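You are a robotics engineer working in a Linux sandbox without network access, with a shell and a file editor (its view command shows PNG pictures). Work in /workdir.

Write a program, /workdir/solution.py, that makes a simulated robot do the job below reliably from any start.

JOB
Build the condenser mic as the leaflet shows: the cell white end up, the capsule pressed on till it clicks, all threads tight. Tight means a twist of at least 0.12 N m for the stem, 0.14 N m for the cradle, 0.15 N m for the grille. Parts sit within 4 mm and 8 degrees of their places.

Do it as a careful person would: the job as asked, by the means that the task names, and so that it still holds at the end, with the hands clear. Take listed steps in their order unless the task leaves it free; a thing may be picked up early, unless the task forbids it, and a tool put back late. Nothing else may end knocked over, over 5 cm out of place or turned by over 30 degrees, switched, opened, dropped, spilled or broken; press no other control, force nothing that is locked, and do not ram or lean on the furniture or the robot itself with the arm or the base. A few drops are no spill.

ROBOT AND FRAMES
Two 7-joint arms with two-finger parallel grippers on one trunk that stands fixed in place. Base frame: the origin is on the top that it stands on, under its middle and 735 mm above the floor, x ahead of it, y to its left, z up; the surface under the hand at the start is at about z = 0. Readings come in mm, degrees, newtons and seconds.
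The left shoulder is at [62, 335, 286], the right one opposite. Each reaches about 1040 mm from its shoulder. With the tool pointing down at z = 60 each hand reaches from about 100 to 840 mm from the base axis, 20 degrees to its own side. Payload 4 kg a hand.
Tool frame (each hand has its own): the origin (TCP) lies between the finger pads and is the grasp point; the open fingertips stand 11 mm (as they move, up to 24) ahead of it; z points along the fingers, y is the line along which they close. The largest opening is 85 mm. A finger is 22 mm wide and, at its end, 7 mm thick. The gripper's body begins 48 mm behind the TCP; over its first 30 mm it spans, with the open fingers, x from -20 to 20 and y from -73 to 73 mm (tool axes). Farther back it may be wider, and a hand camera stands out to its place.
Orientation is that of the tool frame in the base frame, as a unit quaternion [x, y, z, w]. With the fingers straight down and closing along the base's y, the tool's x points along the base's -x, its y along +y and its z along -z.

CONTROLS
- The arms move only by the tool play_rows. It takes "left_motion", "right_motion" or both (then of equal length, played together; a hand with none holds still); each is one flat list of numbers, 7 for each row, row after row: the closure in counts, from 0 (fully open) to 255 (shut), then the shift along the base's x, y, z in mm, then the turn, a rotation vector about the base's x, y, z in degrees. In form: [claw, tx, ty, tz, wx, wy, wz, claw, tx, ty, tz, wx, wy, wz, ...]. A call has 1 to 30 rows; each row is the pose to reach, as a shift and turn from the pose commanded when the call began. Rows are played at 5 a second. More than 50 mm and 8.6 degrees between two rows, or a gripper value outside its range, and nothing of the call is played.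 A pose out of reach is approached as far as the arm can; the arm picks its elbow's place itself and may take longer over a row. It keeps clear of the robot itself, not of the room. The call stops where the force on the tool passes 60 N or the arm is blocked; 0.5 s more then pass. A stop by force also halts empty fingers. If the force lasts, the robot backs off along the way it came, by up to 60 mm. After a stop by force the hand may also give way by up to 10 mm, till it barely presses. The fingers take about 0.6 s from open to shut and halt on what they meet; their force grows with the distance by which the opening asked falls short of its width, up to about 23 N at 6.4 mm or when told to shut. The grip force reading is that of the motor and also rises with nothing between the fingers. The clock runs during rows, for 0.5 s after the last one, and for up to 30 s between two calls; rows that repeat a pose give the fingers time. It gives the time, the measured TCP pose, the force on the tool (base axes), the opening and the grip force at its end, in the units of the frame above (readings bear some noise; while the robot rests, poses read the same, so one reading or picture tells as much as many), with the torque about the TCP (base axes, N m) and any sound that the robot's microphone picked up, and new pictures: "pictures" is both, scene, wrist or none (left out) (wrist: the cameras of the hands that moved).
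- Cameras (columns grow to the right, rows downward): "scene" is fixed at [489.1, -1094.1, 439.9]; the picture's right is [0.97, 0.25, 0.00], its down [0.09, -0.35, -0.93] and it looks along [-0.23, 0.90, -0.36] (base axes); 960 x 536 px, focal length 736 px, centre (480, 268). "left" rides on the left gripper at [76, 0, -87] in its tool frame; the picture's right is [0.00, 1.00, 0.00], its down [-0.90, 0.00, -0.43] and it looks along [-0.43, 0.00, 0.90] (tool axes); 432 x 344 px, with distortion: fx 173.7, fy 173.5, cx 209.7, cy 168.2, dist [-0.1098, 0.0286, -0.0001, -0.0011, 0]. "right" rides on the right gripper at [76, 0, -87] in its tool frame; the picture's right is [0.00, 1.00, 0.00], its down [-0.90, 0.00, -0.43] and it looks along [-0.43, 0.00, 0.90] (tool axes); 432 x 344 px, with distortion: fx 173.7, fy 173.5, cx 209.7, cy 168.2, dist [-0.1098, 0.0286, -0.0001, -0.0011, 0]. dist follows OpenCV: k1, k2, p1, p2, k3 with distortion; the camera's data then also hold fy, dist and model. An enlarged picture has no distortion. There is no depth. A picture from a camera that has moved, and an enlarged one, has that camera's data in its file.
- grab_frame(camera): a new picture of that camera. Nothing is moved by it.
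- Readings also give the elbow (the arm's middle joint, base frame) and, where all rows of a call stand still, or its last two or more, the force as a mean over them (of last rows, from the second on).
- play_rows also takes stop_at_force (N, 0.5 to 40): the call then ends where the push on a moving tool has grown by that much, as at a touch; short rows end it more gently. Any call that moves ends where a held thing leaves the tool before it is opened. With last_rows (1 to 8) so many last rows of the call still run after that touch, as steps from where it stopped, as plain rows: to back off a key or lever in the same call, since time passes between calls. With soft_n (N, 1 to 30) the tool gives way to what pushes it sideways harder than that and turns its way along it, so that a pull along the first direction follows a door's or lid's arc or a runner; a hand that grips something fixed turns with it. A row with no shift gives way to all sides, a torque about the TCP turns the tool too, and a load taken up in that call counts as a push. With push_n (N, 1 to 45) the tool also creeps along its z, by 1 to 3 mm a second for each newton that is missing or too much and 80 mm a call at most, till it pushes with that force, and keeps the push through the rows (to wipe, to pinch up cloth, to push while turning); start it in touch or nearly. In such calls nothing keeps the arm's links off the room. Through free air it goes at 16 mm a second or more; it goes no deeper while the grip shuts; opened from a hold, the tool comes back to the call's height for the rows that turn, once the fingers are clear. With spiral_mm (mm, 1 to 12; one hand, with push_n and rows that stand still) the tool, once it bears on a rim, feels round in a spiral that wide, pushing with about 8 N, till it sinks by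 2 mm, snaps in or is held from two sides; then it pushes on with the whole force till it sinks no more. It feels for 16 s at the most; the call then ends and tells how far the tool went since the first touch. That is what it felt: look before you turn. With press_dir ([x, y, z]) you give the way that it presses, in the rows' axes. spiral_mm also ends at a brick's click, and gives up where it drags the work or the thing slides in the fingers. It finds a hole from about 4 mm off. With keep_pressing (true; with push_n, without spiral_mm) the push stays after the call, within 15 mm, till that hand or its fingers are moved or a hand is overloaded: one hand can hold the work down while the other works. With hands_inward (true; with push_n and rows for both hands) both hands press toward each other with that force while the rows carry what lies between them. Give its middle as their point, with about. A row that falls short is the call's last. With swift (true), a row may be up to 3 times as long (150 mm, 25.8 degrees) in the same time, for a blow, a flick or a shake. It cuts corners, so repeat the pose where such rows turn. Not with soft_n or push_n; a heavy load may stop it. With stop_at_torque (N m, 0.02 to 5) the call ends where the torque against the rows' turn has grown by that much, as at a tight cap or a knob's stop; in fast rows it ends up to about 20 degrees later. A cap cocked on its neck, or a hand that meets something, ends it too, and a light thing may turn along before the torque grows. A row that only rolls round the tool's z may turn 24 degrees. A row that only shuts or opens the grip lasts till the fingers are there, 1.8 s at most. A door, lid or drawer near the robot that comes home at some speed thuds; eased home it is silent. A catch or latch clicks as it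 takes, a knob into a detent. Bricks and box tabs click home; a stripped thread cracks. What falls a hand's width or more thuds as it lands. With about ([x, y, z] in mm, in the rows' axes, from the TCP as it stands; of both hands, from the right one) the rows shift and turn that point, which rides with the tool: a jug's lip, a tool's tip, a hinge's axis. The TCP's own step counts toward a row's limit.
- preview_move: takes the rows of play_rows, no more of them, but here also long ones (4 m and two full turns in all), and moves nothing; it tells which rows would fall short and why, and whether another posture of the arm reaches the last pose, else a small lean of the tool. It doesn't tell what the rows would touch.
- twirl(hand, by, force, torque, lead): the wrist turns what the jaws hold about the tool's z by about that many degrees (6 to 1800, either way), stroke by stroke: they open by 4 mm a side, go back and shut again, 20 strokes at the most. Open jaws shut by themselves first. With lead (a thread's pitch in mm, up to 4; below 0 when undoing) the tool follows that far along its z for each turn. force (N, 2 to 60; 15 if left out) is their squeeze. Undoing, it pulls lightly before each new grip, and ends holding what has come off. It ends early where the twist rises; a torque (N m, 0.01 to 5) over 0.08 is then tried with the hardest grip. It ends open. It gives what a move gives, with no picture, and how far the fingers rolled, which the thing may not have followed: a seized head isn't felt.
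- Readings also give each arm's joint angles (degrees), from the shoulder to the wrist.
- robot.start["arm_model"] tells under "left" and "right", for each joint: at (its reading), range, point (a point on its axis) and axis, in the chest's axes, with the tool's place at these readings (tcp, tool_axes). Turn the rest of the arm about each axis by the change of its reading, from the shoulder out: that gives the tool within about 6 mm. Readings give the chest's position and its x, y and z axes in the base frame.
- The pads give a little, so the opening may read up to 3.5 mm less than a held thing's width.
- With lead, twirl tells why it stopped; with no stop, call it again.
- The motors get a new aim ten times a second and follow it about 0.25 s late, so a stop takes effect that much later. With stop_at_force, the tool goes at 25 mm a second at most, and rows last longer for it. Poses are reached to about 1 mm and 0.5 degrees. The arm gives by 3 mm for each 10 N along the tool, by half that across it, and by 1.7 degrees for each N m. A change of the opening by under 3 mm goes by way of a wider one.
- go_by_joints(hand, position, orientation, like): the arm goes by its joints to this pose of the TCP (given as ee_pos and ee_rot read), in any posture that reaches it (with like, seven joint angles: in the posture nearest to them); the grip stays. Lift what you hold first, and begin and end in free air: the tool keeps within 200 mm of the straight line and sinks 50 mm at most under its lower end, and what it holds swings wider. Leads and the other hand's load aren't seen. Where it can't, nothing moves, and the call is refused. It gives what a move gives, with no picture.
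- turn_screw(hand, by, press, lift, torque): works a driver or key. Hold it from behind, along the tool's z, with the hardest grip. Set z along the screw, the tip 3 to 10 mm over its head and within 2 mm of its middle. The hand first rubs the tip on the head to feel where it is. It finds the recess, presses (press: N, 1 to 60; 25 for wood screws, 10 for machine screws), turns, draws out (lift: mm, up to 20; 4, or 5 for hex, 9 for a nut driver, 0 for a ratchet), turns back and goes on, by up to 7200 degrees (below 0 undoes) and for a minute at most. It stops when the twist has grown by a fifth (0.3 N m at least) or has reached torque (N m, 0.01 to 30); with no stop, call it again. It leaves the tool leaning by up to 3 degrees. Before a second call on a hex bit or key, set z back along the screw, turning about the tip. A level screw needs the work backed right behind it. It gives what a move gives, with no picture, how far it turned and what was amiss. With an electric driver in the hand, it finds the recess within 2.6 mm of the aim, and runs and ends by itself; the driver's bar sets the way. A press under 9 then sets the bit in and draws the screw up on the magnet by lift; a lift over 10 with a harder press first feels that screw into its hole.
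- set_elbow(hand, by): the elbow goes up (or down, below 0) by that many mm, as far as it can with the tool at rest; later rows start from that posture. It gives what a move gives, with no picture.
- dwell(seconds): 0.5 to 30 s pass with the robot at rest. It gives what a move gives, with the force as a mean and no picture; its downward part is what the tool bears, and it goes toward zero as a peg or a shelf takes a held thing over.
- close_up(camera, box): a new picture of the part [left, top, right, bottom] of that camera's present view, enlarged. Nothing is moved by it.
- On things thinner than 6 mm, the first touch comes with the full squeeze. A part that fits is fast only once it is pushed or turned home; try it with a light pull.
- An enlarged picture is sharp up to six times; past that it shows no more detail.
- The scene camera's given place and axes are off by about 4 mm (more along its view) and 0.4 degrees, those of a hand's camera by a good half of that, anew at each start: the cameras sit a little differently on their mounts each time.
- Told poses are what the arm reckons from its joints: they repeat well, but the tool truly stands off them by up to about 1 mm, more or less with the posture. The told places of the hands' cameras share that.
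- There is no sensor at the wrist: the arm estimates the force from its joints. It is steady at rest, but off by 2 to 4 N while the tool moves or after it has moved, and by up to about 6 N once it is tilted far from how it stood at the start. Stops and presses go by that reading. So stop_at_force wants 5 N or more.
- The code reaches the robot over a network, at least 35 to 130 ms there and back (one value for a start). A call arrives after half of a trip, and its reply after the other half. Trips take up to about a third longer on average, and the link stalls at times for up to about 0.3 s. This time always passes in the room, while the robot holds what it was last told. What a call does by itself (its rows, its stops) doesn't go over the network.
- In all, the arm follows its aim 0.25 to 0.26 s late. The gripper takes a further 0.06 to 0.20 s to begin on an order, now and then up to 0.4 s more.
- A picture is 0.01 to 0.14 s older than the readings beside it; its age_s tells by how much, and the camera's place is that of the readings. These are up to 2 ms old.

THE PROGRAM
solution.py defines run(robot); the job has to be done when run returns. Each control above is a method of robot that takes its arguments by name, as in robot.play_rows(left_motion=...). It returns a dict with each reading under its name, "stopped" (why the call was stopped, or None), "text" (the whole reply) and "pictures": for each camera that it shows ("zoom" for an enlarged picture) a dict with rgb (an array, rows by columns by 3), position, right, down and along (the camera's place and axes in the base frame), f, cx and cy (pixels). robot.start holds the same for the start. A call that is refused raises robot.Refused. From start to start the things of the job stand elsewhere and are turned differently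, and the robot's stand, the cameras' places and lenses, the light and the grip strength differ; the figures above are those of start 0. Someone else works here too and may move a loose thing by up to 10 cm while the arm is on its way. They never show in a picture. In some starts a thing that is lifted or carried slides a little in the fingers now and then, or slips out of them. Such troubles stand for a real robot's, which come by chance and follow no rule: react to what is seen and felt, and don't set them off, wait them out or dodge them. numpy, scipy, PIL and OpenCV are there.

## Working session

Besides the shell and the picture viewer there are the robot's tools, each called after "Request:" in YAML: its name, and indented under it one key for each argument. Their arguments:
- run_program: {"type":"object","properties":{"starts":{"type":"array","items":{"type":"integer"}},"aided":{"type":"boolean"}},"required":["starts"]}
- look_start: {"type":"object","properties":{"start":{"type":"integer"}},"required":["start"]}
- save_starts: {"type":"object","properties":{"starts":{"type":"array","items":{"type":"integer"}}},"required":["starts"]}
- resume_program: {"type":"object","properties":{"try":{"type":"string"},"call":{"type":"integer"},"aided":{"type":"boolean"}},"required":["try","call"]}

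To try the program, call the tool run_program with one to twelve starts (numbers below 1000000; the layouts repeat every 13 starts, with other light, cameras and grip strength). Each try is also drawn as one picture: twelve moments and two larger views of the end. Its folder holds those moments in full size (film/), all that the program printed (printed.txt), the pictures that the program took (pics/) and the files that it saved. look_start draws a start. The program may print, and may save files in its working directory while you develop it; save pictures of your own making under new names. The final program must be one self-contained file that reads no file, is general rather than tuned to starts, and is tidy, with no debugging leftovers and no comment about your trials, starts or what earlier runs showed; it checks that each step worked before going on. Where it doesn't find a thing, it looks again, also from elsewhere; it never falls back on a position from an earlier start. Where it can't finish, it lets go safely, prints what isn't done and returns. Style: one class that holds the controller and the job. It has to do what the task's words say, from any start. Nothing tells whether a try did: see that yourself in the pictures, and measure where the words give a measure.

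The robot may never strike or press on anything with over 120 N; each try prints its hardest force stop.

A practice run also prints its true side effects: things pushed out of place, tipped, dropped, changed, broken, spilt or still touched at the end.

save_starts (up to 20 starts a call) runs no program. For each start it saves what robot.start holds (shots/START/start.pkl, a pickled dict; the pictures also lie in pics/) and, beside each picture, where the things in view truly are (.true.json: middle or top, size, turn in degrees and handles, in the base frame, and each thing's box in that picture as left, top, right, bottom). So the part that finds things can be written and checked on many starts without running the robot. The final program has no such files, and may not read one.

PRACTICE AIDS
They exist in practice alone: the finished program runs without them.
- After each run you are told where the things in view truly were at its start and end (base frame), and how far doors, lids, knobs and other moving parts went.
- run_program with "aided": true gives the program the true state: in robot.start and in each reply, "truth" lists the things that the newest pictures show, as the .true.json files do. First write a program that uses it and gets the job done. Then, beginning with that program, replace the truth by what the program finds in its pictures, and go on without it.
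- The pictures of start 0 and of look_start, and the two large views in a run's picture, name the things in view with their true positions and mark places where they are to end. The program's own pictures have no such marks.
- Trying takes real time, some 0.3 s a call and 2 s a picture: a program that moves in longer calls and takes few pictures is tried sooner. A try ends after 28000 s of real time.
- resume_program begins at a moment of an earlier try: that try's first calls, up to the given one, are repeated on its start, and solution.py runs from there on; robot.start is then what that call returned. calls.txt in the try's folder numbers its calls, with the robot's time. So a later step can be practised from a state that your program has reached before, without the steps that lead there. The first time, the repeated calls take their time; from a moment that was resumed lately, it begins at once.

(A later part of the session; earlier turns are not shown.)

```bash
cd /workdir/dev; cat src/50_*.py src/60_*.py
```

```text
class Setback(Exception):
    """A step went wrong in a way that a fresh look and another attempt may mend."""


class MicBuilder:
    """Controls the robot and does the job."""

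    def __init__(self, robot):
        self.robot = robot
        self.state = dict(robot.start)
        chest, chest_axes = np.array(self.state["chest position"]), np.array(self.state["chest axes"])
        self.arms = {h: arm_from(robot.start["arm_model"][h], chest, chest_axes) for h in HANDS}
        self.aim = {h: self.pose(h) for h in HANDS}  # the commanded poses
        self.width = dict.fromkeys(HANDS, OPEN)  # the commanded openings
        self.load = dict.fromkeys(HANDS)  # what each hand holds, in its tool frame
        self.cameras = {h: thing_at("camera", CAMERA.offset, turn(CAMERA.turn)) for h in HANDS}
        self.wood = {}  # the table's tones in each camera
        self.random = np.random.default_rng(1)
        self.hand = None  # the hand that worked last
        self.board = None
        self.things = {}  # the foot, the leaflet and the parts by name, as last seen
        self.heaps = []  # solids for all else on the table
        self.put_on = []  # the parts that are on the foot
        self.turned = {}  # how far each thread has been run down
        self.done = []
        self.sounds = []

    # -----------------------------------------------------------------------------------------
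    # Readings and plain moves
    # -----------------------------------------------------------------------------------------
    def call(self, control, **arguments):
        try:
            reply = getattr(self.robot, control)(**arguments)
        except self.robot.Refused as refusal:
            raise Setback(f"{control} was refused: {refusal}") from None
        self.state.update(reply)
        self.sounds += [line for line in reply["text"].splitlines() if line.startswith("heard")]
        return reply

    def pose(self, hand):
        return (np.array(self.state[hand + "_ee_pos"]),
                Rotation.from_quat(self.state[hand + "_ee_rot"]).as_matrix())

    def posture(self, hand):
        return np.array(self.state[hand + "_joint angles"])

    def opening(self, hand):
        return self.state[hand + "_opening"]

    def force(self, hand):
        return np.array(self.state[hand + "_wrist_force"])

    def twist(self, hand):
        """The torque that resists a tightening turn."""
        return self.state[hand + "_torque"][2]

    def carried(self, hand):
        """What a hand holds, in the base frame."""
        return out_of_frame(self.load[hand], *self.pose(hand))

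    def shift(self, hand, by=(0, 0, 0), roll=(0, 0, 0), step=25.0, turn_step=8.0, rows=1, **options):
        """Shifts and turns the tool along a straight line. Tells whether it went all the way."""
        by, roll = np.array(by, float), np.array(roll, float)
        count = max(rows, int(np.ceil(max(norm(by) / step, norm(roll) / turn_step))))
        claw = float(np.clip(3 * (OPEN - self.width[hand]), 0, 255))
        while count:
            now = min(count, 30)
            part_by, part_roll = by * now / count, roll * now / count
            motion = [float(value) for t in np.arange(1, now + 1) / now
                      for value in (claw, *(t * part_by), *(t * part_roll))]
            reply = self.call("play_rows", pictures="none", **{hand + "_motion": motion}, **options)
            if reply["stopped"] or "out of reach" in reply["text"] or "push_n" in options:
                self.aim[hand] = self.pose(hand)
                return False
            position, axes = self.aim[hand]
            self.aim[hand] = position + part_by, turn(part_roll) @ axes
            by, roll, count = by - part_by, roll - part_roll, count - now
        return True

    def glide(self, hand, position, axes, **options):
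        """Goes straight to a pose. Tells whether it got there."""
        start, start_axes = self.aim[hand]
        return self.shift(hand, position - start, turn_between(start_axes, axes), **options)

    def settle(self, hand, position, axes):
        """Goes to a pose through free air and takes out what the arm lags behind its aim."""
        if not self.glide(hand, position, axes, step=15):
            raise Setback(f"the {hand} hand was stopped in free air")
        for _ in range(3):
            here, here_axes = self.pose(hand)
            roll = turn_between(here_axes, axes)
            if norm(position - here) < 0.3 and norm(roll) < 0.25:
                break
            self.shift(hand, np.clip(position - here, -2, 2), np.clip(roll, -1, 1))

    def lower(self, hand, by, force=6.0, step=1.5):
        """Goes down gently till the push has grown by `force`. Tells how far it got."""
        start = self.pose(hand)[0][2]
        self.shift(hand, -by * UP, step=step, stop_at_force=force)
        return start - self.pose(hand)[0][2]

    def grip(self, hand, width):
        self.width[hand] = float(np.clip(width, 0, OPEN))
        self.shift(hand)

    def close_on(self, hand, name):
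        """Shuts the fingers and checks that the part is between them."""
        self.grip(hand, 0)
        self.shift(hand)
        self.check_grip(hand, name)

    def check_grip(self, hand, name):
        if abs(self.opening(hand) - GRIPS[name].width) > 2.5:
            self.load[hand] = None
            raise Setback(f"the {name} is not between the fingers")

    def let_go(self, hand, name):
        self.grip(hand, GRIPS[name].width + PLAY)
        self.load[hand] = None

    def back_off(self, hand, by=HOVER):
        self.shift(hand, -by * self.pose(hand)[1][:, 2], step=20)

    # -----------------------------------------------------------------------------------------
    # What is in the way
    # -----------------------------------------------------------------------------------------
    def on_board(self, x, y, z=BOARD_TOP):
        """A point given along and across the board, with y toward the leaflet."""
        return self.board.base + self.board.axes @ (x, y, z)

    def floor(self):
        table = [box((0, 0, -500), np.eye(3), (3000, 3000, 500))]
        return table + (solids_of(self.board)[:1] if self.board else [])

    def arm_solids(self, hand, posture):
        position, axes, points, _ = forward(self.arms[hand], posture)
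        upper, fore = unit(points[3] - points[1]), unit(points[5] - points[3])
        spread = self.opening(hand) / 2
        blocks = [((0, 0, -3), (12, spread + 14, 27)), ((0, 0, -55), (20, max(spread + 35, 60), 40)),
                  ((22, 0, -125), (76, 48, 42))]
        return [rod(points[1] - 50 * upper, points[3] + 50 * upper, LINK_RADIUS),
                rod(points[3], points[5] + 50 * fore, LINK_RADIUS),
                rod(points[5], position - 140 * axes[:, 2], LINK_RADIUS),
                *(box(position + axes @ centre, axes, half) for centre, half in blocks)]

    def scenery(self, without=()):
        """Solids for the robot's trunk and all that stands on the table."""
        solids = TRUNK + [rod(arm.shoulder * (1, 1, 0), arm.shoulder - 40 * UP, 48)
                          for arm in self.arms.values()]
        solids += self.heaps + (solids_of(self.board)[1:] if self.board else [])
        return solids + [solid for name, thing in self.things.items() if name not in without
                         for solid in solids_of(thing)]

    def obstacles(self, hand, without=(), parked=False):
        """All that an arm must keep clear of, with the other arm where it is or parked."""
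        other = OTHER[hand]
        posture = self.parking_posture(other) if parked else self.posture(other)
        solids = self.scenery(without) + self.arm_solids(other, posture)
        if self.board:
            solids.append(box(self.on_board(0, WALL + 500), self.board.axes, (3000, 500, 3000)))
        if self.board and "leaflet" not in self.things:
            solids.append(box(self.on_board(0, 360, 0), self.board.axes, (400, 200, 270)))
        return solids

    def carried_balls(self, hand):
        balls = hand_balls(self.opening(hand))
        return np.vstack([balls, balls_of(self.load[hand])]) if self.load[hand] else balls

    def postures_gap(self, hand, postures, solids, balls):
        """The least gap of the whole arm from the solids, and of the hand from its upper arm."""
        position, axes, points, _ = forward(self.arms[hand], postures)
        cloud = placed(balls[:, :3], position, axes)
        shoulder, upper = points[:, 1, None], (points[:, 3] - points[:, 1])[:, None]
        along = np.clip(np.sum((cloud - shoulder) * upper, -1) / np.sum(upper ** 2, -1), 0, 1)
        own = (norm(cloud - shoulder - along[..., None] * upper) - balls[:, 3]).min(1) - 48
        return np.minimum.reduce([own, gap(solids, cloud, balls[:, 3]),
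                                  gap(solids, link_balls(points), LINK_RADIUS)])

    def postures_for(self, hand, positions, axes):
        """For a stack of poses: the better of the wrist's two postures, and its room to the ends."""
        plain, plain_room = inverse(self.arms[hand], positions, axes)
        other, other_room = inverse(self.arms[hand], positions, axes, flipped=True)
        flip = (plain_room < 0) & (other_room > plain_room) | (
            (np.abs(plain[:, 4]) > 110) & (other_room > 0))
        return np.where(flip[:, None], other, plain), np.where(flip, other_room, plain_room)

    def tips_gap(self, positions, axes, width, solids=None):
        """How far the fingertips stay from solids, or else from the ground, in a stack of poses."""
        tips = hand_balls(width)[:6, :3]
        return gap(solids or self.floor(), placed(np.vstack([tips, tips * (1, -1, 1)]), positions, axes), 0)

    def hardship(self, hand, positions, axes, width, solids, lift=LIFT):
        """How awkward each grasp pose is to reach along the fingers and to leave upward.

        It is infinite where the arm can't do that or something is in the way.
        """
        shut = self.tips_gap(positions, axes, width, solids + self.floor())
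        cost = np.where(shut > 1, 0.3 * angle_between(axes[:, :, 2], -UP) + 10 / np.maximum(shut, 1), np.inf)
        balls, first = hand_balls(min(width + PLAY, OPEN)), np.zeros((len(cost), 7))
        for back, up in ((0, 0), (HOVER, 0), (HOVER / 3, 0), (0, lift)):
            live = np.flatnonzero(cost < np.inf)
            if len(live):
                postures, room = self.postures_for(
                    hand, positions[live] - back * axes[live, :, 2] + up * UP, axes[live])
                if back == up == 0:
                    first[live] = postures
                    cost[live] += 0.2 * np.maximum(np.abs(postures[:, 4]) - 60, 0) + 15 * (postures[:, 5] < 0)
                smooth = (room > 0) & (np.abs(postures - first[live]).max(1) < 50)
                cost[live[~smooth]] = np.inf
                live, postures, room = live[smooth], postures[smooth], room[smooth]
            if len(live):
                free = self.postures_gap(hand, postures, solids, balls)
                cost[live] += np.where(free > 2.5, 40 / (np.maximum(free, 2.5) - 1) + 20 / (room + 2), np.inf)
                body = balls[balls[:, 2] < -20]
                cost[live[self.postures_gap(hand, postures, self.floor(), body) < 1]] = np.inf
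        return cost

    # -----------------------------------------------------------------------------------------
    # Long moves
    # -----------------------------------------------------------------------------------------
    def route(self, hand, goal):
        """Postures that lead to `goal` by straight runs of the joints, clear of everything."""
        arm, start = self.arms[hand], self.posture(hand)
        solids, balls = self.floor() + self.obstacles(hand), self.carried_balls(hand)
        ends = np.array([start, goal])
        end_gaps = self.postures_gap(hand, ends, solids, balls)
        end_places = forward(arm, ends)[0]

        @functools.cache
        def is_clear(a, b):
            run = np.linspace(nodes[a], nodes[b], int(np.abs(nodes[a] - nodes[b]).max() / 2) + 3)
            away = norm(forward(arm, run)[0][:, None] - end_places)
            wanted = np.minimum(25, (np.minimum(end_gaps - 1.5, 0.7 * end_gaps) + 0.1 * away).min(1))
            return all(np.all(self.postures_gap(hand, run[::skip], solids, balls) > wanted[::skip])
                       for skip in (6, 1))

        nodes = ends
        for extra in (0, 40, 120, 300):
            share = self.random.choice([0, 0, 0.5, 1, 1], (extra, 1))
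            more = start + share * (goal - start)
            more += self.random.random((extra, 1)) * (
                self.random.normal(size=(extra, 7)) * (20, 25, 0, 30, 25, 25, 10) - (0, 40, 0, 20, 0, 0, 0))
            more = np.clip(more, arm.limits[:, 0] + 8, arm.limits[:, 1] - 8)
            if extra:
                nodes = np.vstack([nodes, more[self.postures_gap(hand, more, solids, balls) > 12]])
            cost = norm(nodes[:, None] - nodes) + 40
            queue, reached = [(cost[0, 1], 0.0, (0,))], set()
            while queue:
                _, so_far, path = heapq.heappop(queue)
                last = path[-1]
                if last in reached or (last and not is_clear(path[-2], last)):
                    continue
                if last == 1:
                    return nodes[list(path)]
                reached.add(last)
                for n in set(range(len(nodes))) - reached:
                    total = so_far + cost[last, n]
                    heapq.heappush(queue, (total + (n != 1) * 1.5 * cost[n, 1], total, path + (n,)))
        raise Setback(f"no clear way for the {hand} arm")

    def travel(self, hand, goal, pose=None):
        """Takes the arm to a posture (and exactly to `pose`, if given) by its joints."""
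        arm, route, stops = self.arms[hand], self.route(hand, goal), []
        for a, b in zip(route, route[1:]):
            track = forward(arm, np.linspace(a, b, 9))[0]
            off_line = track - np.linspace(track[0], track[-1], 9)
            bulge = max(norm(off_line).max() / 100, (track[[0, -1], 2].min() - track[:, 2].min()) / 20)
            stops += list(np.linspace(a, b, int(np.ceil(np.sqrt(max(bulge, 1)))) + 1)[1:])
        for i, stop in enumerate(stops):
            position, axes = pose if pose and i == len(stops) - 1 else forward(arm, stop)[:2]
            reply = self.call("go_by_joints", hand=hand, position=position.tolist(), like=stop.tolist(),
                              orientation=Rotation.from_matrix(axes).as_quat().tolist())
            self.aim[hand] = self.pose(hand) if reply["stopped"] else (position, axes)
            if reply["stopped"]:
                raise Setback(f"the {hand} arm was stopped on its way: {reply['stopped']}")
            if self.load[hand]:
                self.check_grip(hand, self.load[hand].name)

    def travel_to(self, hand, positions, axes, penalty=0.0):
        """Goes to the handiest of some poses, and tells which."""
        positions = np.broadcast_to(positions, (len(axes), 3))
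        postures, room = self.postures_for(hand, positions, axes)
        free = self.postures_gap(hand, postures, self.floor() + self.obstacles(hand), self.carried_balls(hand))
        cost = 0.1 * np.abs(postures - self.posture(hand)).max(1) + np.maximum(30 - free, 0) + penalty
        cost[(room < 0) | (free < 1)] = np.inf
        best = cost.argmin()
        if cost[best] == np.inf:
            raise Setback(f"the {hand} arm finds no clear pose")
        self.travel(hand, postures[best], (positions[best].copy(), axes[best]))
        return best

    def parking_posture(self, hand):
        """The arm stood up, out of the other's way."""
        arm = self.arms[hand]
        toward = self.board.base - arm.shoulder if self.board else (1, 0)
        posture = np.array([np.degrees(np.arctan2(toward[1], toward[0])), -5, 0, 35, 0, 15, 0]) * arm.signs
        posture[6] = np.clip(self.posture(hand)[6], -100, 100)
        return posture

    def work_with(self, hand):
        """Gives a hand the table to itself."""
        self.hand, other = hand, OTHER[hand]
        if self.pose(other)[0][2] < 1000:
            self.travel(other, self.parking_posture(other))

    # -----------------------------------------------------------------------------------------
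    # Looking
    # -----------------------------------------------------------------------------------------
    def pixel_of(self, hand, point):
        """Where a point shows in the hand camera's own, distorted picture."""
        lens, camera = self.robot.start["pictures"][hand], out_of_frame(self.cameras[hand], *self.pose(hand))
        local = (point - camera.base) @ camera.axes
        slope = local[:2] / max(local[2], 1)
        bend = min(slope @ slope, 3)
        return (lens["cx"], lens["cy"]) + lens["f"] * slope * (1 + lens["dist"][0] * bend + lens["dist"][1] * bend ** 2)

    def snap(self, hand, pixel, zoom, masked=True):
        """An enlarged view from a hand's camera."""
        half = PICTURE / 2 / zoom
        middle = np.clip(pixel, half, PICTURE - half)
        frame = [int(round(side)) for side in (*(middle - half), *(middle + half))]
        picture = self.call("close_up", camera=hand, box=frame)["pictures"]["zoom"]
        camera = out_of_frame(self.cameras[hand], *self.pose(hand))
        view = view_of(picture, camera.base, camera.axes)
        if masked:
            paint(view, view.blind, finger_solids(*self.pose(hand), self.opening(hand)))
        return view

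    def look(self, hand, point, reach, behind=()):
        """A view of all within `reach` of a point, blind where the things `behind` may hide it."""
        far = norm(point - out_of_frame(self.cameras[hand], *self.pose(hand)).base)
        view = self.snap(hand, self.pixel_of(hand, point), np.clip(0.9 * far / reach, 1.3, 6))
        paint(view, view.blind, [solid for thing in behind for solid in solids_of(thing)], margin=1.5)
        return view

    def look_around(self, hand):
        """Views of all that the camera sees past the fingers."""
        return [self.snap(hand, (u, v), 3) for v in (55, 160) for u in (72, 210, 348)]

    def calibrate(self, hand):
        """Finds how the camera sits on its mount from where it sees the open fingers."""
        self.grip(hand, OPEN)
        position, axes = self.pose(hand)
        views = [self.snap(hand, self.pixel_of(hand, position + side * axes[:, 1]), 5, masked=False)
                 for side in (-45, 45)]
        fingers = refine(thing_at("fingers", position, axes), views, (3, 3, 3, 0.25, 0.25, 0.25),
                         blurs=(4, 3, 2, 1.2, 0.7, 0.4, 0.2, 0.1, 0.1), pivot=views[0].eye)
        if fingers.support < 0.5:
            raise Setback(f"the {hand} camera doesn't see its fingers well")
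        self.cameras[hand] = into_frame(thing_at("camera", views[0].eye, views[0].axes), fingers.base, fingers.axes)

    def glimpse_board(self):
        """Finds the board roughly, from where the cameras are."""
        picture = self.call("grab_frame", camera="scene")["pictures"]["scene"]
        scene = view_of(picture, np.array(picture["position"]),
                        np.array([picture["right"], picture["down"], picture["along"]]).T)
        views = [scene] + [self.snap(hand, PICTURE / 2, 1.02) for hand in HANDS]
        return find_board([add_colours(view, wood_tones([view])) for view in views])

    def colour_in(self, hand, views, without):
        """Readies views for a search: adds their colours and masks what is known to be there."""
        if hand not in self.wood:
            self.wood[hand] = wood_tones(views + [self.snap(hand, PICTURE / 2, 1.02)])
        for view in views:
            add_colours(view, self.wood[hand])
            self.mask_known(view, without)
        return views

    def mask_known(self, view, without):
        view.known = view.blind.copy()
        bar = solids_of(self.board)[-1].centre
        paint(view, view.known, [s for s in self.scenery(without) if norm(s.centre - bar) > 1], margin=2)
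        if "leaflet" in self.things:
            paint(view, view.known, solids_of(self.things["leaflet"]), margin=4)

    def view_from_above(self, x, y):
        """Views of the table round a place by the board, from whichever hand can stand over it."""
        yaws = np.tile([0, -20, 20, -40, 40, -70, 70], 6)
        stands = np.repeat([(0, 0, 330), (0, 40, 350), (0, -40, 330), (0, 80, 400), (-50, 40, 350), (50, 40, 350)], 7, 0)
        positions = placed(stands + (x, y, 0), self.board.base, self.board.axes)
        axes = self.board.axes @ fingers_down(90 + yaws)
        penalty = np.abs(yaws) + 30 * (np.arange(len(yaws)) // 7)
        hand = min(HANDS, key=lambda h: np.min(penalty + 40 * (h != self.hand)
                                               + 1000 * (self.postures_for(h, positions, axes)[1] < 0)))
        self.work_with(hand)
        self.grip(hand, OPEN)
        self.travel_to(hand, positions, axes, penalty)
        return self.colour_in(hand, self.look_around(hand), without=STEPS)

    def survey(self, y=-20):
        """Looks over the whole table and finds everything that isn't on the foot yet."""
        for name in set(STEPS) - set(self.put_on):
            self.things.pop(name, None)
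        along = (190, 0, -190) if self.hand != "left" else (-190, 0, 190)
        views = [view for x in along for view in self.view_from_above(x, y)]
        if "foot" not in self.things:
            self.find_fixtures(views)
        loose = [name for name in ("filter",) + LOOSE if name not in self.put_on]
        for view in views:
            self.mask_known(view, without=loose)
        for name in sorted(loose, key=lambda name: name not in HOLDERS):
            if name in HOLDERS:
                base, rotation = HOLDERS[name]
                guess = out_of_frame(thing_at(name, base, turn(rotation)), self.board.base, self.board.axes)
                self.note(refine(guess, views, (2, 2, 0.5, 0, 0, 2)))
            if name not in self.things:
                self.search(name, views, self.on_board(0, -10, 0), (380, 250))
            for view in views:
                paint(view, view.known, solids_of(self.things[name]) if name in self.things else [], 1.5)

    def find_fixtures(self, views):
        """Finds the board, the leaflet, the foot and whatever else is big."""
        board = find_board(views)
        leaflet = board and find_leaflet(views, board)
        if not leaflet or board.support < 0.4:
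            raise Setback("the board and the leaflet were not found")
        self.board, self.things["leaflet"] = board, leaflet
        if not self.note(refine(thing_at("foot", self.on_board(0, 0), board.axes), views, (4, 4, 0, 0, 0, 2))):
            raise Setback("the foot was not found")
        base, rotation = HOLDERS["filter"]
        pop_filter = out_of_frame(thing_at("filter", base, turn(rotation)), board.base, board.axes)
        for view in views:
            self.mask_known(view, without=())
            paint(view, view.known, solids_of(pop_filter), 2)
        self.heaps = find_heaps(views, board)

    def note(self, fit):
        """Takes a fitted pose for true if the pictures bear it out."""
        if fit and fit.support > 0.3:
            self.things[fit.name] = fit
            return True
        return False

    def search(self, name, views, middle, reach):
        """Searches views for a loose part, within some reach along and across the board."""
        places = grid(*(np.arange(-r, r + 1, 4) for r in reach))
        return self.note(find_part(name, views, self.board, placed(places, middle * (1, 1, 0), self.board.axes)))

    def refit(self, hand, name):
        """Looks closely at where a loose part should be. Tells whether it is there."""
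        thing = self.things[name]
        if name == "filter":
            view = self.look(hand, thing.base - 25 * thing.axes[:, 1], 75)
            return self.note(refine(thing, [view], (2, 2, 0.5, 0.5, 0.5, 2)))
        view = self.look(hand, middle_of(thing), norm(size_of(name) * (1, 0.5)) + 8)
        return self.note(fit_at_rest(thing, [view], self.board))

    def confirm(self, hand, name):
        """Makes sure that a loose part is still about where it was, and else seeks it nearby."""
        last = middle_of(self.things[name])
        if self.refit(hand, name) and norm(middle_of(self.things[name]) - last) < 8:
            return
        del self.things[name]
        self.seek_nearby(hand, name, last)
        raise Setback(f"the {name} was not where it had been")

    def seek_nearby(self, hand, name, last):
        views = self.colour_in(hand, self.look_around(hand), without=[name])
        return self.search(name, views, last, (140, 140))

    def check_load(self, hand):
        """Measures how a part sits in the fingers."""
        self.check_grip(hand, self.load[hand].name)
        held, (position, axes) = self.carried(hand), self.pose(hand)
        if held.name == "filter":
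            views = [self.look(hand, held.base, 45), self.look(hand, end_of(held)[0], 25)]
        else:
            views = [self.look(hand, middle_of(held), norm(size_of(held.name) * (1, 0.5)) + 8)]
        fit = fit_in_hand(held, views, position, axes)
        if fit.support < 0.25:
            raise Setback(f"the {held.name} sits amiss in the fingers")
        self.load[hand] = into_frame(fit, position, axes)

    def check_mount(self, hand, name):
        """Measures where the foot or a part on it stands, and moves the whole mic's place with it."""
        thing = self.things[name]
        before = [self.things[part] for part in self.put_on[([None] + self.put_on).index(name if name != "foot" else None):]]
        before += [self.carried(hand)] if self.load[hand] else []
        top = thing.base + size_of(name)[1] * UP
        if name == "foot":
            views = [self.look(hand, thing.base + 15 * UP, 70, before),
                     self.look(hand, thing.base + thing.axes @ (0, -25, 30), 40, before)]
        else:
            views = [self.look(hand, top - 15 * UP, size_of(name)[0] + 18, before)]
        fit = refine(thing, views, (3, 3, 0.1, 0, 0, 3 * (name == "foot")))
        if fit.support < 0.3:
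            raise Setback(f"the {name} is not where it should be")
        for part in ["foot"] + self.put_on:
            self.things[part].base += fit.base - thing.base if part != name else 0
        self.things[name] = fit
```

```bash
cd /workdir/dev; cat src/70_*.py src/80_*.py
```

```text
    # -----------------------------------------------------------------------------------------
    # Choosing grasps and places
    # -----------------------------------------------------------------------------------------
    def seat_of(self, name, height):
        """A part in its place on the foot, with its lower end at a height over the foot's underside."""
        foot = self.things["foot"]
        if name == "filter":
            axes = foot.axes @ turn((90, 0, 0))
            return thing_at(name, foot.base + foot.axes @ SOCKET + height * UP - axes @ FILTER_TIP, axes)
        base = self.things[STEPS[name].on].base
        return thing_at(name, (*base[:2], foot.base[2] + height), np.eye(3))

    def grasp_hardship(self, hand, thing, grasps, without=()):
        """How awkward each of a stack of grasps on a thing is, with the other arm parked."""
        solids = self.obstacles(hand, without=[thing.name, *without], parked=True)
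        positions, axes = on_thing(thing, *grasps)
        return self.hardship(hand, positions.reshape(-1, 3), axes.reshape(-1, 3, 3),
                             GRIPS[thing.name].width, solids).reshape(positions.shape[:-1])

    def pick_cost(self, hand, thing, grasps):
        """How awkward each of a stack of grasps is, and how far the arms have to go for it."""
        postures = self.postures_for(hand, *on_thing(thing, *grasps))[0]
        return (self.grasp_hardship(hand, thing, grasps) + 20 * (hand != self.hand)
                + 0.05 * np.abs(postures - self.posture(hand)).max(1))

    def seat_hardship(self, hand, name, grasps):
        """How awkward each of a stack of grasps is when the part is put on."""
        mic = [] if name == "filter" else ["foot"] + self.put_on
        return self.grasp_hardship(hand, self.seat_of(name, STEPS[name].ends), grasps, mic)

    def direct_plans(self, thing):
        """Plans to take an upright part from above with a hand that can also put it on."""
        plans, grasps = [], top_grasps(thing.name)
        for hand in HANDS if end_of(thing)[1][2] > 0.997 else ():
            at_seat = self.seat_hardship(hand, thing.name, grasps)
            if thing.name != "filter":
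                at_seat = np.repeat(at_seat.reshape(-1, SPINS).min(1), SPINS)
                at_seat[SPINS:] += 25
            cost = self.pick_cost(hand, thing, grasps) + at_seat
            plans.append(Record(cost=cost.min(), hand=hand, grasp=[part[cost.argmin()] for part in grasps], goal=None))
        return [plan for plan in plans if plan.cost < np.inf]

    def free_spots(self, name):
        """Open places on the board, the roomiest first, from where a hand can put the part on."""
        spots = placed(grid(np.arange(-220, 221, 20), (-45, -20, 5, 30), BOARD_TOP).reshape(-1, 3),
                       self.board.base, self.board.axes)
        room = np.minimum(gap(self.scenery(without=[name]), spots[:, None] + [[0, 0, 10], [0, 0, 60]], 0), 85)
        room -= norm(spots - self.board.base) / 20
        chosen = []
        for spot in spots[np.argsort(-room)][:np.sum(room > 35)]:
            if all(norm(spot - other) > 65 for other in chosen) and len(chosen) < 5:
                if self.direct_plans(thing_at(name, spot, np.eye(3))):
                    chosen.append(spot)
        return chosen

    def moving_plans(self, thing, spots, directions):
        """Plans, the best first, to take a round part and set it on a spot with its axis in some direction."""
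        name, width = thing.name, GRIPS[thing.name].width
        goals = [thing_at(name, resting_bases(name, self.board, spot, axes), axes)
                 for spot in spots for axes in axes_along(directions)]
        positions, axes, weakness = slanted_grasps(name)
        over_goal = self.tips_gap(*on_thing(goals[0], *spun(positions, axes, 4)), width).max(-1, keepdims=True)
        positions, axes = spun(positions, axes, SPINS)
        over = np.minimum(self.tips_gap(*on_thing(thing, positions, axes), width), over_goal)
        weakness = np.where(over > 1, weakness[..., None] + 4 * np.maximum(3 - over, 0), np.inf)
        rows, spins = np.nonzero(np.isfinite(weakness.min(1)))
        chosen = rows, weakness.argmin(1)[rows, spins], spins
        grasps, plans = (positions[chosen], axes[chosen]), []
        for hand in HANDS if len(rows) else ():
            pick = self.pick_cost(hand, thing, grasps) + weakness[chosen]
            ranked = np.argsort(pick)[:np.isfinite(pick).sum()]
            best = ranked[np.unique(rows[ranked], return_index=True)[1]]
            unspun = [part[rows[best], chosen[1][best], 0] for part in (positions, axes)]
            for goal in goals if len(best) else ():
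                cost = pick[best, None] + self.grasp_hardship(hand, goal, spun(*unspun, 12))
                i, spin = np.unravel_index(cost.argmin(), cost.shape)
                turned = goal.axes @ turn((30 * spin - 360 / SPINS * spins[best[i]]) * UP)
                plans.append(Record(cost=cost.min(), hand=hand, grasp=[part[best[i]] for part in grasps],
                                    goal=thing_at(name, goal.base, turned)))
        return sorted((plan for plan in plans if plan.cost < np.inf), key=lambda plan: plan.cost)

    def turning_plan(self, thing, spots, moves):
        """The first of at most so many moves that leave a part upright on a free spot, or None."""
        directions = (UP[None], ring_of(8) @ self.board.axes.T, -UP[None])[moves - 1]
        best = None
        for plan in self.moving_plans(thing, spots, directions)[:8]:
            then = Record(cost=0) if moves == 1 else self.turning_plan(plan.goal, spots, moves - 1)
            plan.cost += then.cost + 20 if then else np.inf
            best = plan if plan.cost < (best.cost if best else np.inf) else best
            if best and moves != 2:
                break
        return best

    def plan_for(self, name):
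        """How to take a part: to put it on at once, or to stand it up on a free spot first."""
        thing = self.things[name]
        plans = self.direct_plans(thing)
        if name != "filter" and all(plan.cost > 70 for plan in plans) and (spots := self.free_spots(name)):
            plans += filter(None, [self.turning_plan(thing, spots, 1)])
            for moves in (2, 3):
                plans = plans or list(filter(None, [self.turning_plan(thing, spots, moves)]))
        if not plans:
            raise Setback(f"no hand can take the {name} where it is")
        return min(plans, key=lambda plan: plan.cost)

    # -----------------------------------------------------------------------------------------
    # Taking and setting down
    # -----------------------------------------------------------------------------------------
    def reach_in(self, hand, name, position, axes, back):
        """Lines the open fingers up some way back from a grasp pose, and feels their way there."""
        self.settle(hand, position - back * axes[:, 2], axes)
        if not self.shift(hand, back * axes[:, 2], step=4, stop_at_force=8):
            self.shift(hand, -1.5 * axes[:, 2])
            if norm(self.pose(hand)[0] - position) > 3.5:
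                raise Setback(f"the fingers met something on their way to the {name}")

    def take(self, hand, name, grasp):
        """Picks a part up, with a look from afar and another just before the fingers reach it."""
        def grasp_pose(back):
            tool = out_of_frame(thing_at("tool", *grasp), self.things[name].base, self.things[name].axes)
            return tool.base - back * tool.axes[:, 2], tool.axes

        tip = tip_reach(GRIPS[name].width)
        clear = min(tip - ((shell_of(name) - grasp[0]) @ grasp[1])[:, 2].min() + 8, HOVER)
        self.work_with(hand)
        self.grip(hand, GRIPS[name].width + PLAY)
        position, axes = grasp_pose(HOVER)
        self.travel_to(hand, position, axes[None])
        self.confirm(hand, name)
        self.settle(hand, *grasp_pose(clear))
        self.confirm(hand, name)
        self.reach_in(hand, name, *grasp_pose(0), clear)
        held = into_frame(self.things[name], *self.pose(hand))
        self.close_on(hand, name)
        self.load[hand] = centred(held)
        self.last_seen = self.things.pop(name)
        self.shift(hand, 12 * UP, step=4)
        self.shift(hand, (LIFT - 12) * UP, step=15)
        self.check_grip(hand, name)

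    def set_down(self, hand, goal):
        """Sets the held part down in a pose at rest and lets go of it."""
        position, axes = tool_poses(self.load[hand], goal.base + LIFT * UP, goal.axes)
        self.travel_to(hand, position, axes[None])
        self.check_load(hand)
        now = self.carried(hand)
        axes = turn_onto(now.axes[:, 2], goal.axes[:, 2]) @ now.axes
        self.settle(hand, *tool_poses(self.load[hand], goal.base + 8 * UP, axes))
        self.lower(hand, 16, force=5, step=1)
        self.check_grip(hand, goal.name)
        middle = middle_of(self.carried(hand))
        self.let_go(hand, goal.name)
        self.things[goal.name] = thing_at(goal.name, resting_bases(goal.name, self.board, middle, goal.axes), goal.axes)
        self.back_off(hand)
        self.confirm(hand, goal.name)

    def fetch(self, name):
        """Ends with a hand holding the part from straight above, and tells which."""
        for _ in range(4):
            for y in (-20, -90, 40):
                if name not in self.things:
                    self.survey(y)
            if name not in self.things:
                raise Setback(f"the {name} is nowhere to be seen")
            plan = self.plan_for(name)
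            self.take(plan.hand, name, plan.grasp)
            if not plan.goal:
                return plan.hand
            self.set_down(plan.hand, plan.goal)
        raise Setback(f"the {name} could not be stood up")

    # -----------------------------------------------------------------------------------------
    # Putting parts on
    # -----------------------------------------------------------------------------------------
    def line_up(self, hand, height):
        """Holds the part upright over its place, with its lower end at a height over the foot's underside."""
        now = self.carried(hand)
        seat = self.seat_of(now.name, height)
        axes = seat.axes if now.name == "filter" else turn_onto(now.axes[:, 2], UP) @ now.axes
        self.settle(hand, *tool_poses(self.load[hand], seat.base, axes))

    def height_held(self, hand):
        return end_of(self.carried(hand))[0][2] - self.things["foot"].base[2]

    def travel_over_seat(self, hand, name, grasps, height):
        """Goes to the handiest of some grasps on a part, as if that stood at a height over its place."""
        positions, axes = on_thing(self.seat_of(name, height), *grasps)
        penalty = np.minimum(self.seat_hardship(hand, name, grasps), 1e3)
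        if STEPS[name].pitch:
            wrists = self.postures_for(hand, positions, axes)[0][:, 6]
            penalty += 0.3 * np.abs(self.tightening_way(hand) * wrists + STROKE / 2)
        return self.travel_to(hand, positions, axes, penalty)

    def bring(self, hand, name):
        """Carries the held part over its place and measures both."""
        step, held = STEPS[name], self.load[hand]
        grasps = spun(-held.base @ held.axes, held.axes.T, 1 if name == "filter" else 24)
        self.travel_over_seat(hand, name, grasps, step.meets + (30 if name == "filter" else 45))
        self.check_load(hand)
        self.check_mount(hand, step.on)

    def insert(self, hand, name):
        """Lowers the held part into its place, feeling for the way in if it lands on the rim."""
        step = STEPS[name]
        self.bring(hand, name)
        self.line_up(hand, step.meets + 14)
        self.check_load(hand)
        self.line_up(hand, step.meets + 3)
        self.lower(hand, step.meets + 3 - step.rests + 4, force=22 if name == "capsule" else 6)
        self.log("inserted", name, self.height_held(hand), step.rests)
        if self.height_held(hand) > step.rests + 2.2:
            self.shift(hand, rows=2, push_n=10, spiral_mm=3)
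            self.log("spiral", self.state["text"][:300], self.height_held(hand))
        self.check_grip(hand, name)
        if self.height_held(hand) > step.rests + 2.2:
            raise Setback(f"the {name} did not go in")
        self.things[name] = self.seat_of(name, step.rests if step.pitch else step.ends)
        self.put_on.append(name)
        self.load[hand] = None

    def tightening_way(self, hand):
        """Whether the last joint's reading grows (1) or falls (-1) as the tool rolls clockwise."""
        _, axes, _, joint_axes = forward(self.arms[hand], self.posture(hand))
        return np.sign(joint_axes[6] @ axes[:, 2])

    def roll(self, hand, angle, sink=0.0, **options):
        """Rolls the tool clockwise, as seen from above. Tells how far it went."""
        before = self.pose(hand)[1]
        if self.shift(hand, -sink * UP, angle * self.aim[hand][1][:, 2], turn_step=22, **options):
            return angle
        return (turn_between(before, self.pose(hand)[1]) @ before[:, 2] + 30 * np.sign(angle)) % (360 * np.sign(angle)) - 30 * np.sign(angle)

    def wind_back(self, hand, name, wanted):
        """Takes a new grip, farther back if the wrist has no room left to turn so far. Tells its room."""
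        way = self.tightening_way(hand)
        if WRIST_END - way * self.posture(hand)[6] < wanted:
            self.let_go(hand, name)
            self.roll(hand, -np.clip(way * self.posture(hand)[6] + STROKE / 2, 0, STROKE))
            self.close_on(hand, name)
        return WRIST_END - way * self.posture(hand)[6]

    def run_down(self, hand, name):
        """Screws a part down in quick strokes to just short of its seat."""
        step = STEPS[name]
        whole = 360 * (step.rests - step.ends) / step.pitch - 50
        while self.turned.setdefault(name, 0) < whole:
            stroke = min(whole - self.turned[name], STROKE)
            stroke = min(stroke, self.wind_back(hand, name, stroke - 30))
            went = self.roll(hand, stroke, step.pitch * stroke / 360, stop_at_torque=0.4)
            self.turned[name] += went
            self.log("stroke", name, went, self.posture(hand), self.state[hand + "_elbow"], self.force(hand), self.twist(hand), self.pose(hand)[0])
            if went != stroke:
                return

    def tighten(self, hand, name):
        """Turns on in small steps till the twist shows that the thread is tight."""
        self.wind_back(hand, name, 120)
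        free, trace = [], []
        for _ in range(250):
            self.wind_back(hand, name, 3)
            twist = self.twist(hand) - (np.median(free) if len(free) > 3 else 0)
            trace.append(twist)
            if len(trace) > 1 and min(trace[-2:]) > TIGHT:
                self.log("tight", name, self.turned[name], np.round(trace, 2))
                return
            if twist < 0.12:
                free.append(self.twist(hand))
            angle = 2.0 if twist < 0.12 else 0.7
            self.turned[name] += self.roll(hand, angle, STEPS[name].pitch * angle / 360)
        raise Setback(f"the {name} does not get tight")

    def body_holds(self, hand):
        """Poses in which a hand holds the body from the side, clear of the other's turns, and their hardship."""
        body, tip = self.things["body"], tip_reach(GRIPS["body"].width)
        axes = np.array([turn((0, slant, 0)) @ fingers_down(yaw) for slant in (90, 80, 70, 60) for yaw in (0, 180)])
        positions, axes = spun(46 * UP + (12 - tip) * axes[:, :, 2], axes, 36)
        positions, axes = body.base + positions.reshape(-1, 3), axes.reshape(-1, 3, 3)
        solids = self.obstacles(hand, without=["body", "cell", "capsule", "ring", "grille"], parked=True)
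        solids += [rod(body.base + low * UP, body.base + (low + 200) * UP, radius)
                   for low, radius in ((102, 42), (122, 68), (205, 110))]
        above = self.postures_for(OTHER[hand], body.base + np.outer((130, 200), UP), fingers_down([0, 0]))[0]
        solids += [rod(*forward(self.arms[OTHER[hand]], posture)[2][[joint, joint + 2]], LINK_RADIUS + 40)
                   for posture in above for joint in (1, 3)]
        return positions, axes, self.hardship(hand, positions, axes, GRIPS["body"].width + 6, solids, lift=0)

    def hold_body(self):
        """Has a hand grip the body from the side, so that it can't turn in the cradle. Tells which."""
        holds = {hand: self.body_holds(hand) for hand in HANDS}
        costs = {hand: holds[hand][2].min() + self.seat_hardship(OTHER[hand], "grille", top_grasps("grille")).min()
                 for hand in HANDS}
        hand = min(HANDS, key=costs.get)
        if costs[hand] == np.inf:
            raise Setback("no hand can hold the body")
        positions, axes, cost = holds[hand]
        self.work_with(hand)
        self.grip(hand, GRIPS["body"].width + 6 + PLAY)
        i = self.travel_to(hand, positions - HOVER * axes[:, :, 2], axes, cost)
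        self.reach_in(hand, "body", positions[i], axes[i], 45)
        before = self.force(hand)
        self.close_on(hand, "body")
        self.log("holding", hand, costs, axes[i][:, 2], self.force(hand) - before, self.posture(hand))
        return hand

    def regrip(self, hand, name):
        """Takes hold, from above, of a part that is on the foot already."""
        self.grip(hand, GRIPS[name].width + PLAY)
        grasps = [part[:SPINS] for part in top_grasps(name)]
        i = self.travel_over_seat(hand, name, grasps, STEPS[name].rests + HOVER)
        self.check_mount(hand, STEPS[name].on)
        height = self.things[name].base[2] - self.things["foot"].base[2]
        self.reach_in(hand, name, *on_thing(self.seat_of(name, height), grasps[0][i], grasps[1][i]), 35)
        self.close_on(hand, name)

    def screw(self, hand, name):
        self.run_down(hand, name)
        self.tighten(hand, name)
        twist = self.twist(hand)
        self.let_go(hand, name)
        self.log("release", twist - self.twist(hand))
        self.things[name] = self.seat_of(name, STEPS[name].ends)

    def screw_grille(self):
        """One hand holds the body while the other screws the grille down."""
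        holder = self.hold_body()
        turner = OTHER[holder]
        self.regrip(turner, "grille")
        self.screw(turner, "grille")
        self.back_off(turner)
        self.inspect(turner, "grille")
        self.let_go(holder, "body")
        self.work_with(holder)
        self.back_off(holder)

    def inspect(self, hand, name):
        """Checks by sight that a part stands in its place."""
        self.check_mount(hand, STEPS[name].on)
        seat = self.seat_of(name, STEPS[name].ends)
        point = end_of(seat)[0] + (size_of(name)[1] if name != "filter" else 30) * UP
        fit = refine(seat, [self.look(hand, point, size_of(name)[0] + 20)], (0.3, 0.3, 4, 0, 0, 0))
        self.log("inspect", name, fit.base - seat.base, fit.support)

    def mount(self, name):
        hand = self.fetch(name)
        self.insert(hand, name)
        if name in ("stem", "cradle"):
            self.screw(hand, name)
        self.let_go(hand, name)
        self.back_off(hand)
        self.inspect(hand, name)
        if name == "grille":
            self.screw_grille()

    def recover(self):
        """Gets the hands clear after a setback."""
        for hand in HANDS:
            if self.pose(hand)[0][2] < 250:
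                if self.load[hand]:
                    self.shift(hand, 50 * UP, step=10)
                    name = self.load[hand].name
                    self.set_down(hand, thing_at(name, self.free_spots(name)[0], np.eye(3)))
                else:
                    self.grip(hand, max(self.width[hand], self.opening(hand) + PLAY * (self.width[hand] == 0)))
                    self.back_off(hand, 60)

    def log(self, *words):
        pass

    def build(self):
        for hand in HANDS:
            self.calibrate(hand)
        self.board = self.glimpse_board()
        self.hand = min(HANDS, key=lambda hand: norm(self.arms[hand].shoulder - self.board.base))
        self.survey()
        for name in STEPS:
            for _ in range(5):
                try:
                    self.mount(name)
                    break
                except Setback as setback:
                    self.log("SETBACK", setback)
                    if name in self.put_on:
                        return
                    self.recover()
            else:
                return


def run(robot):
    MicBuilder(robot).build()
```

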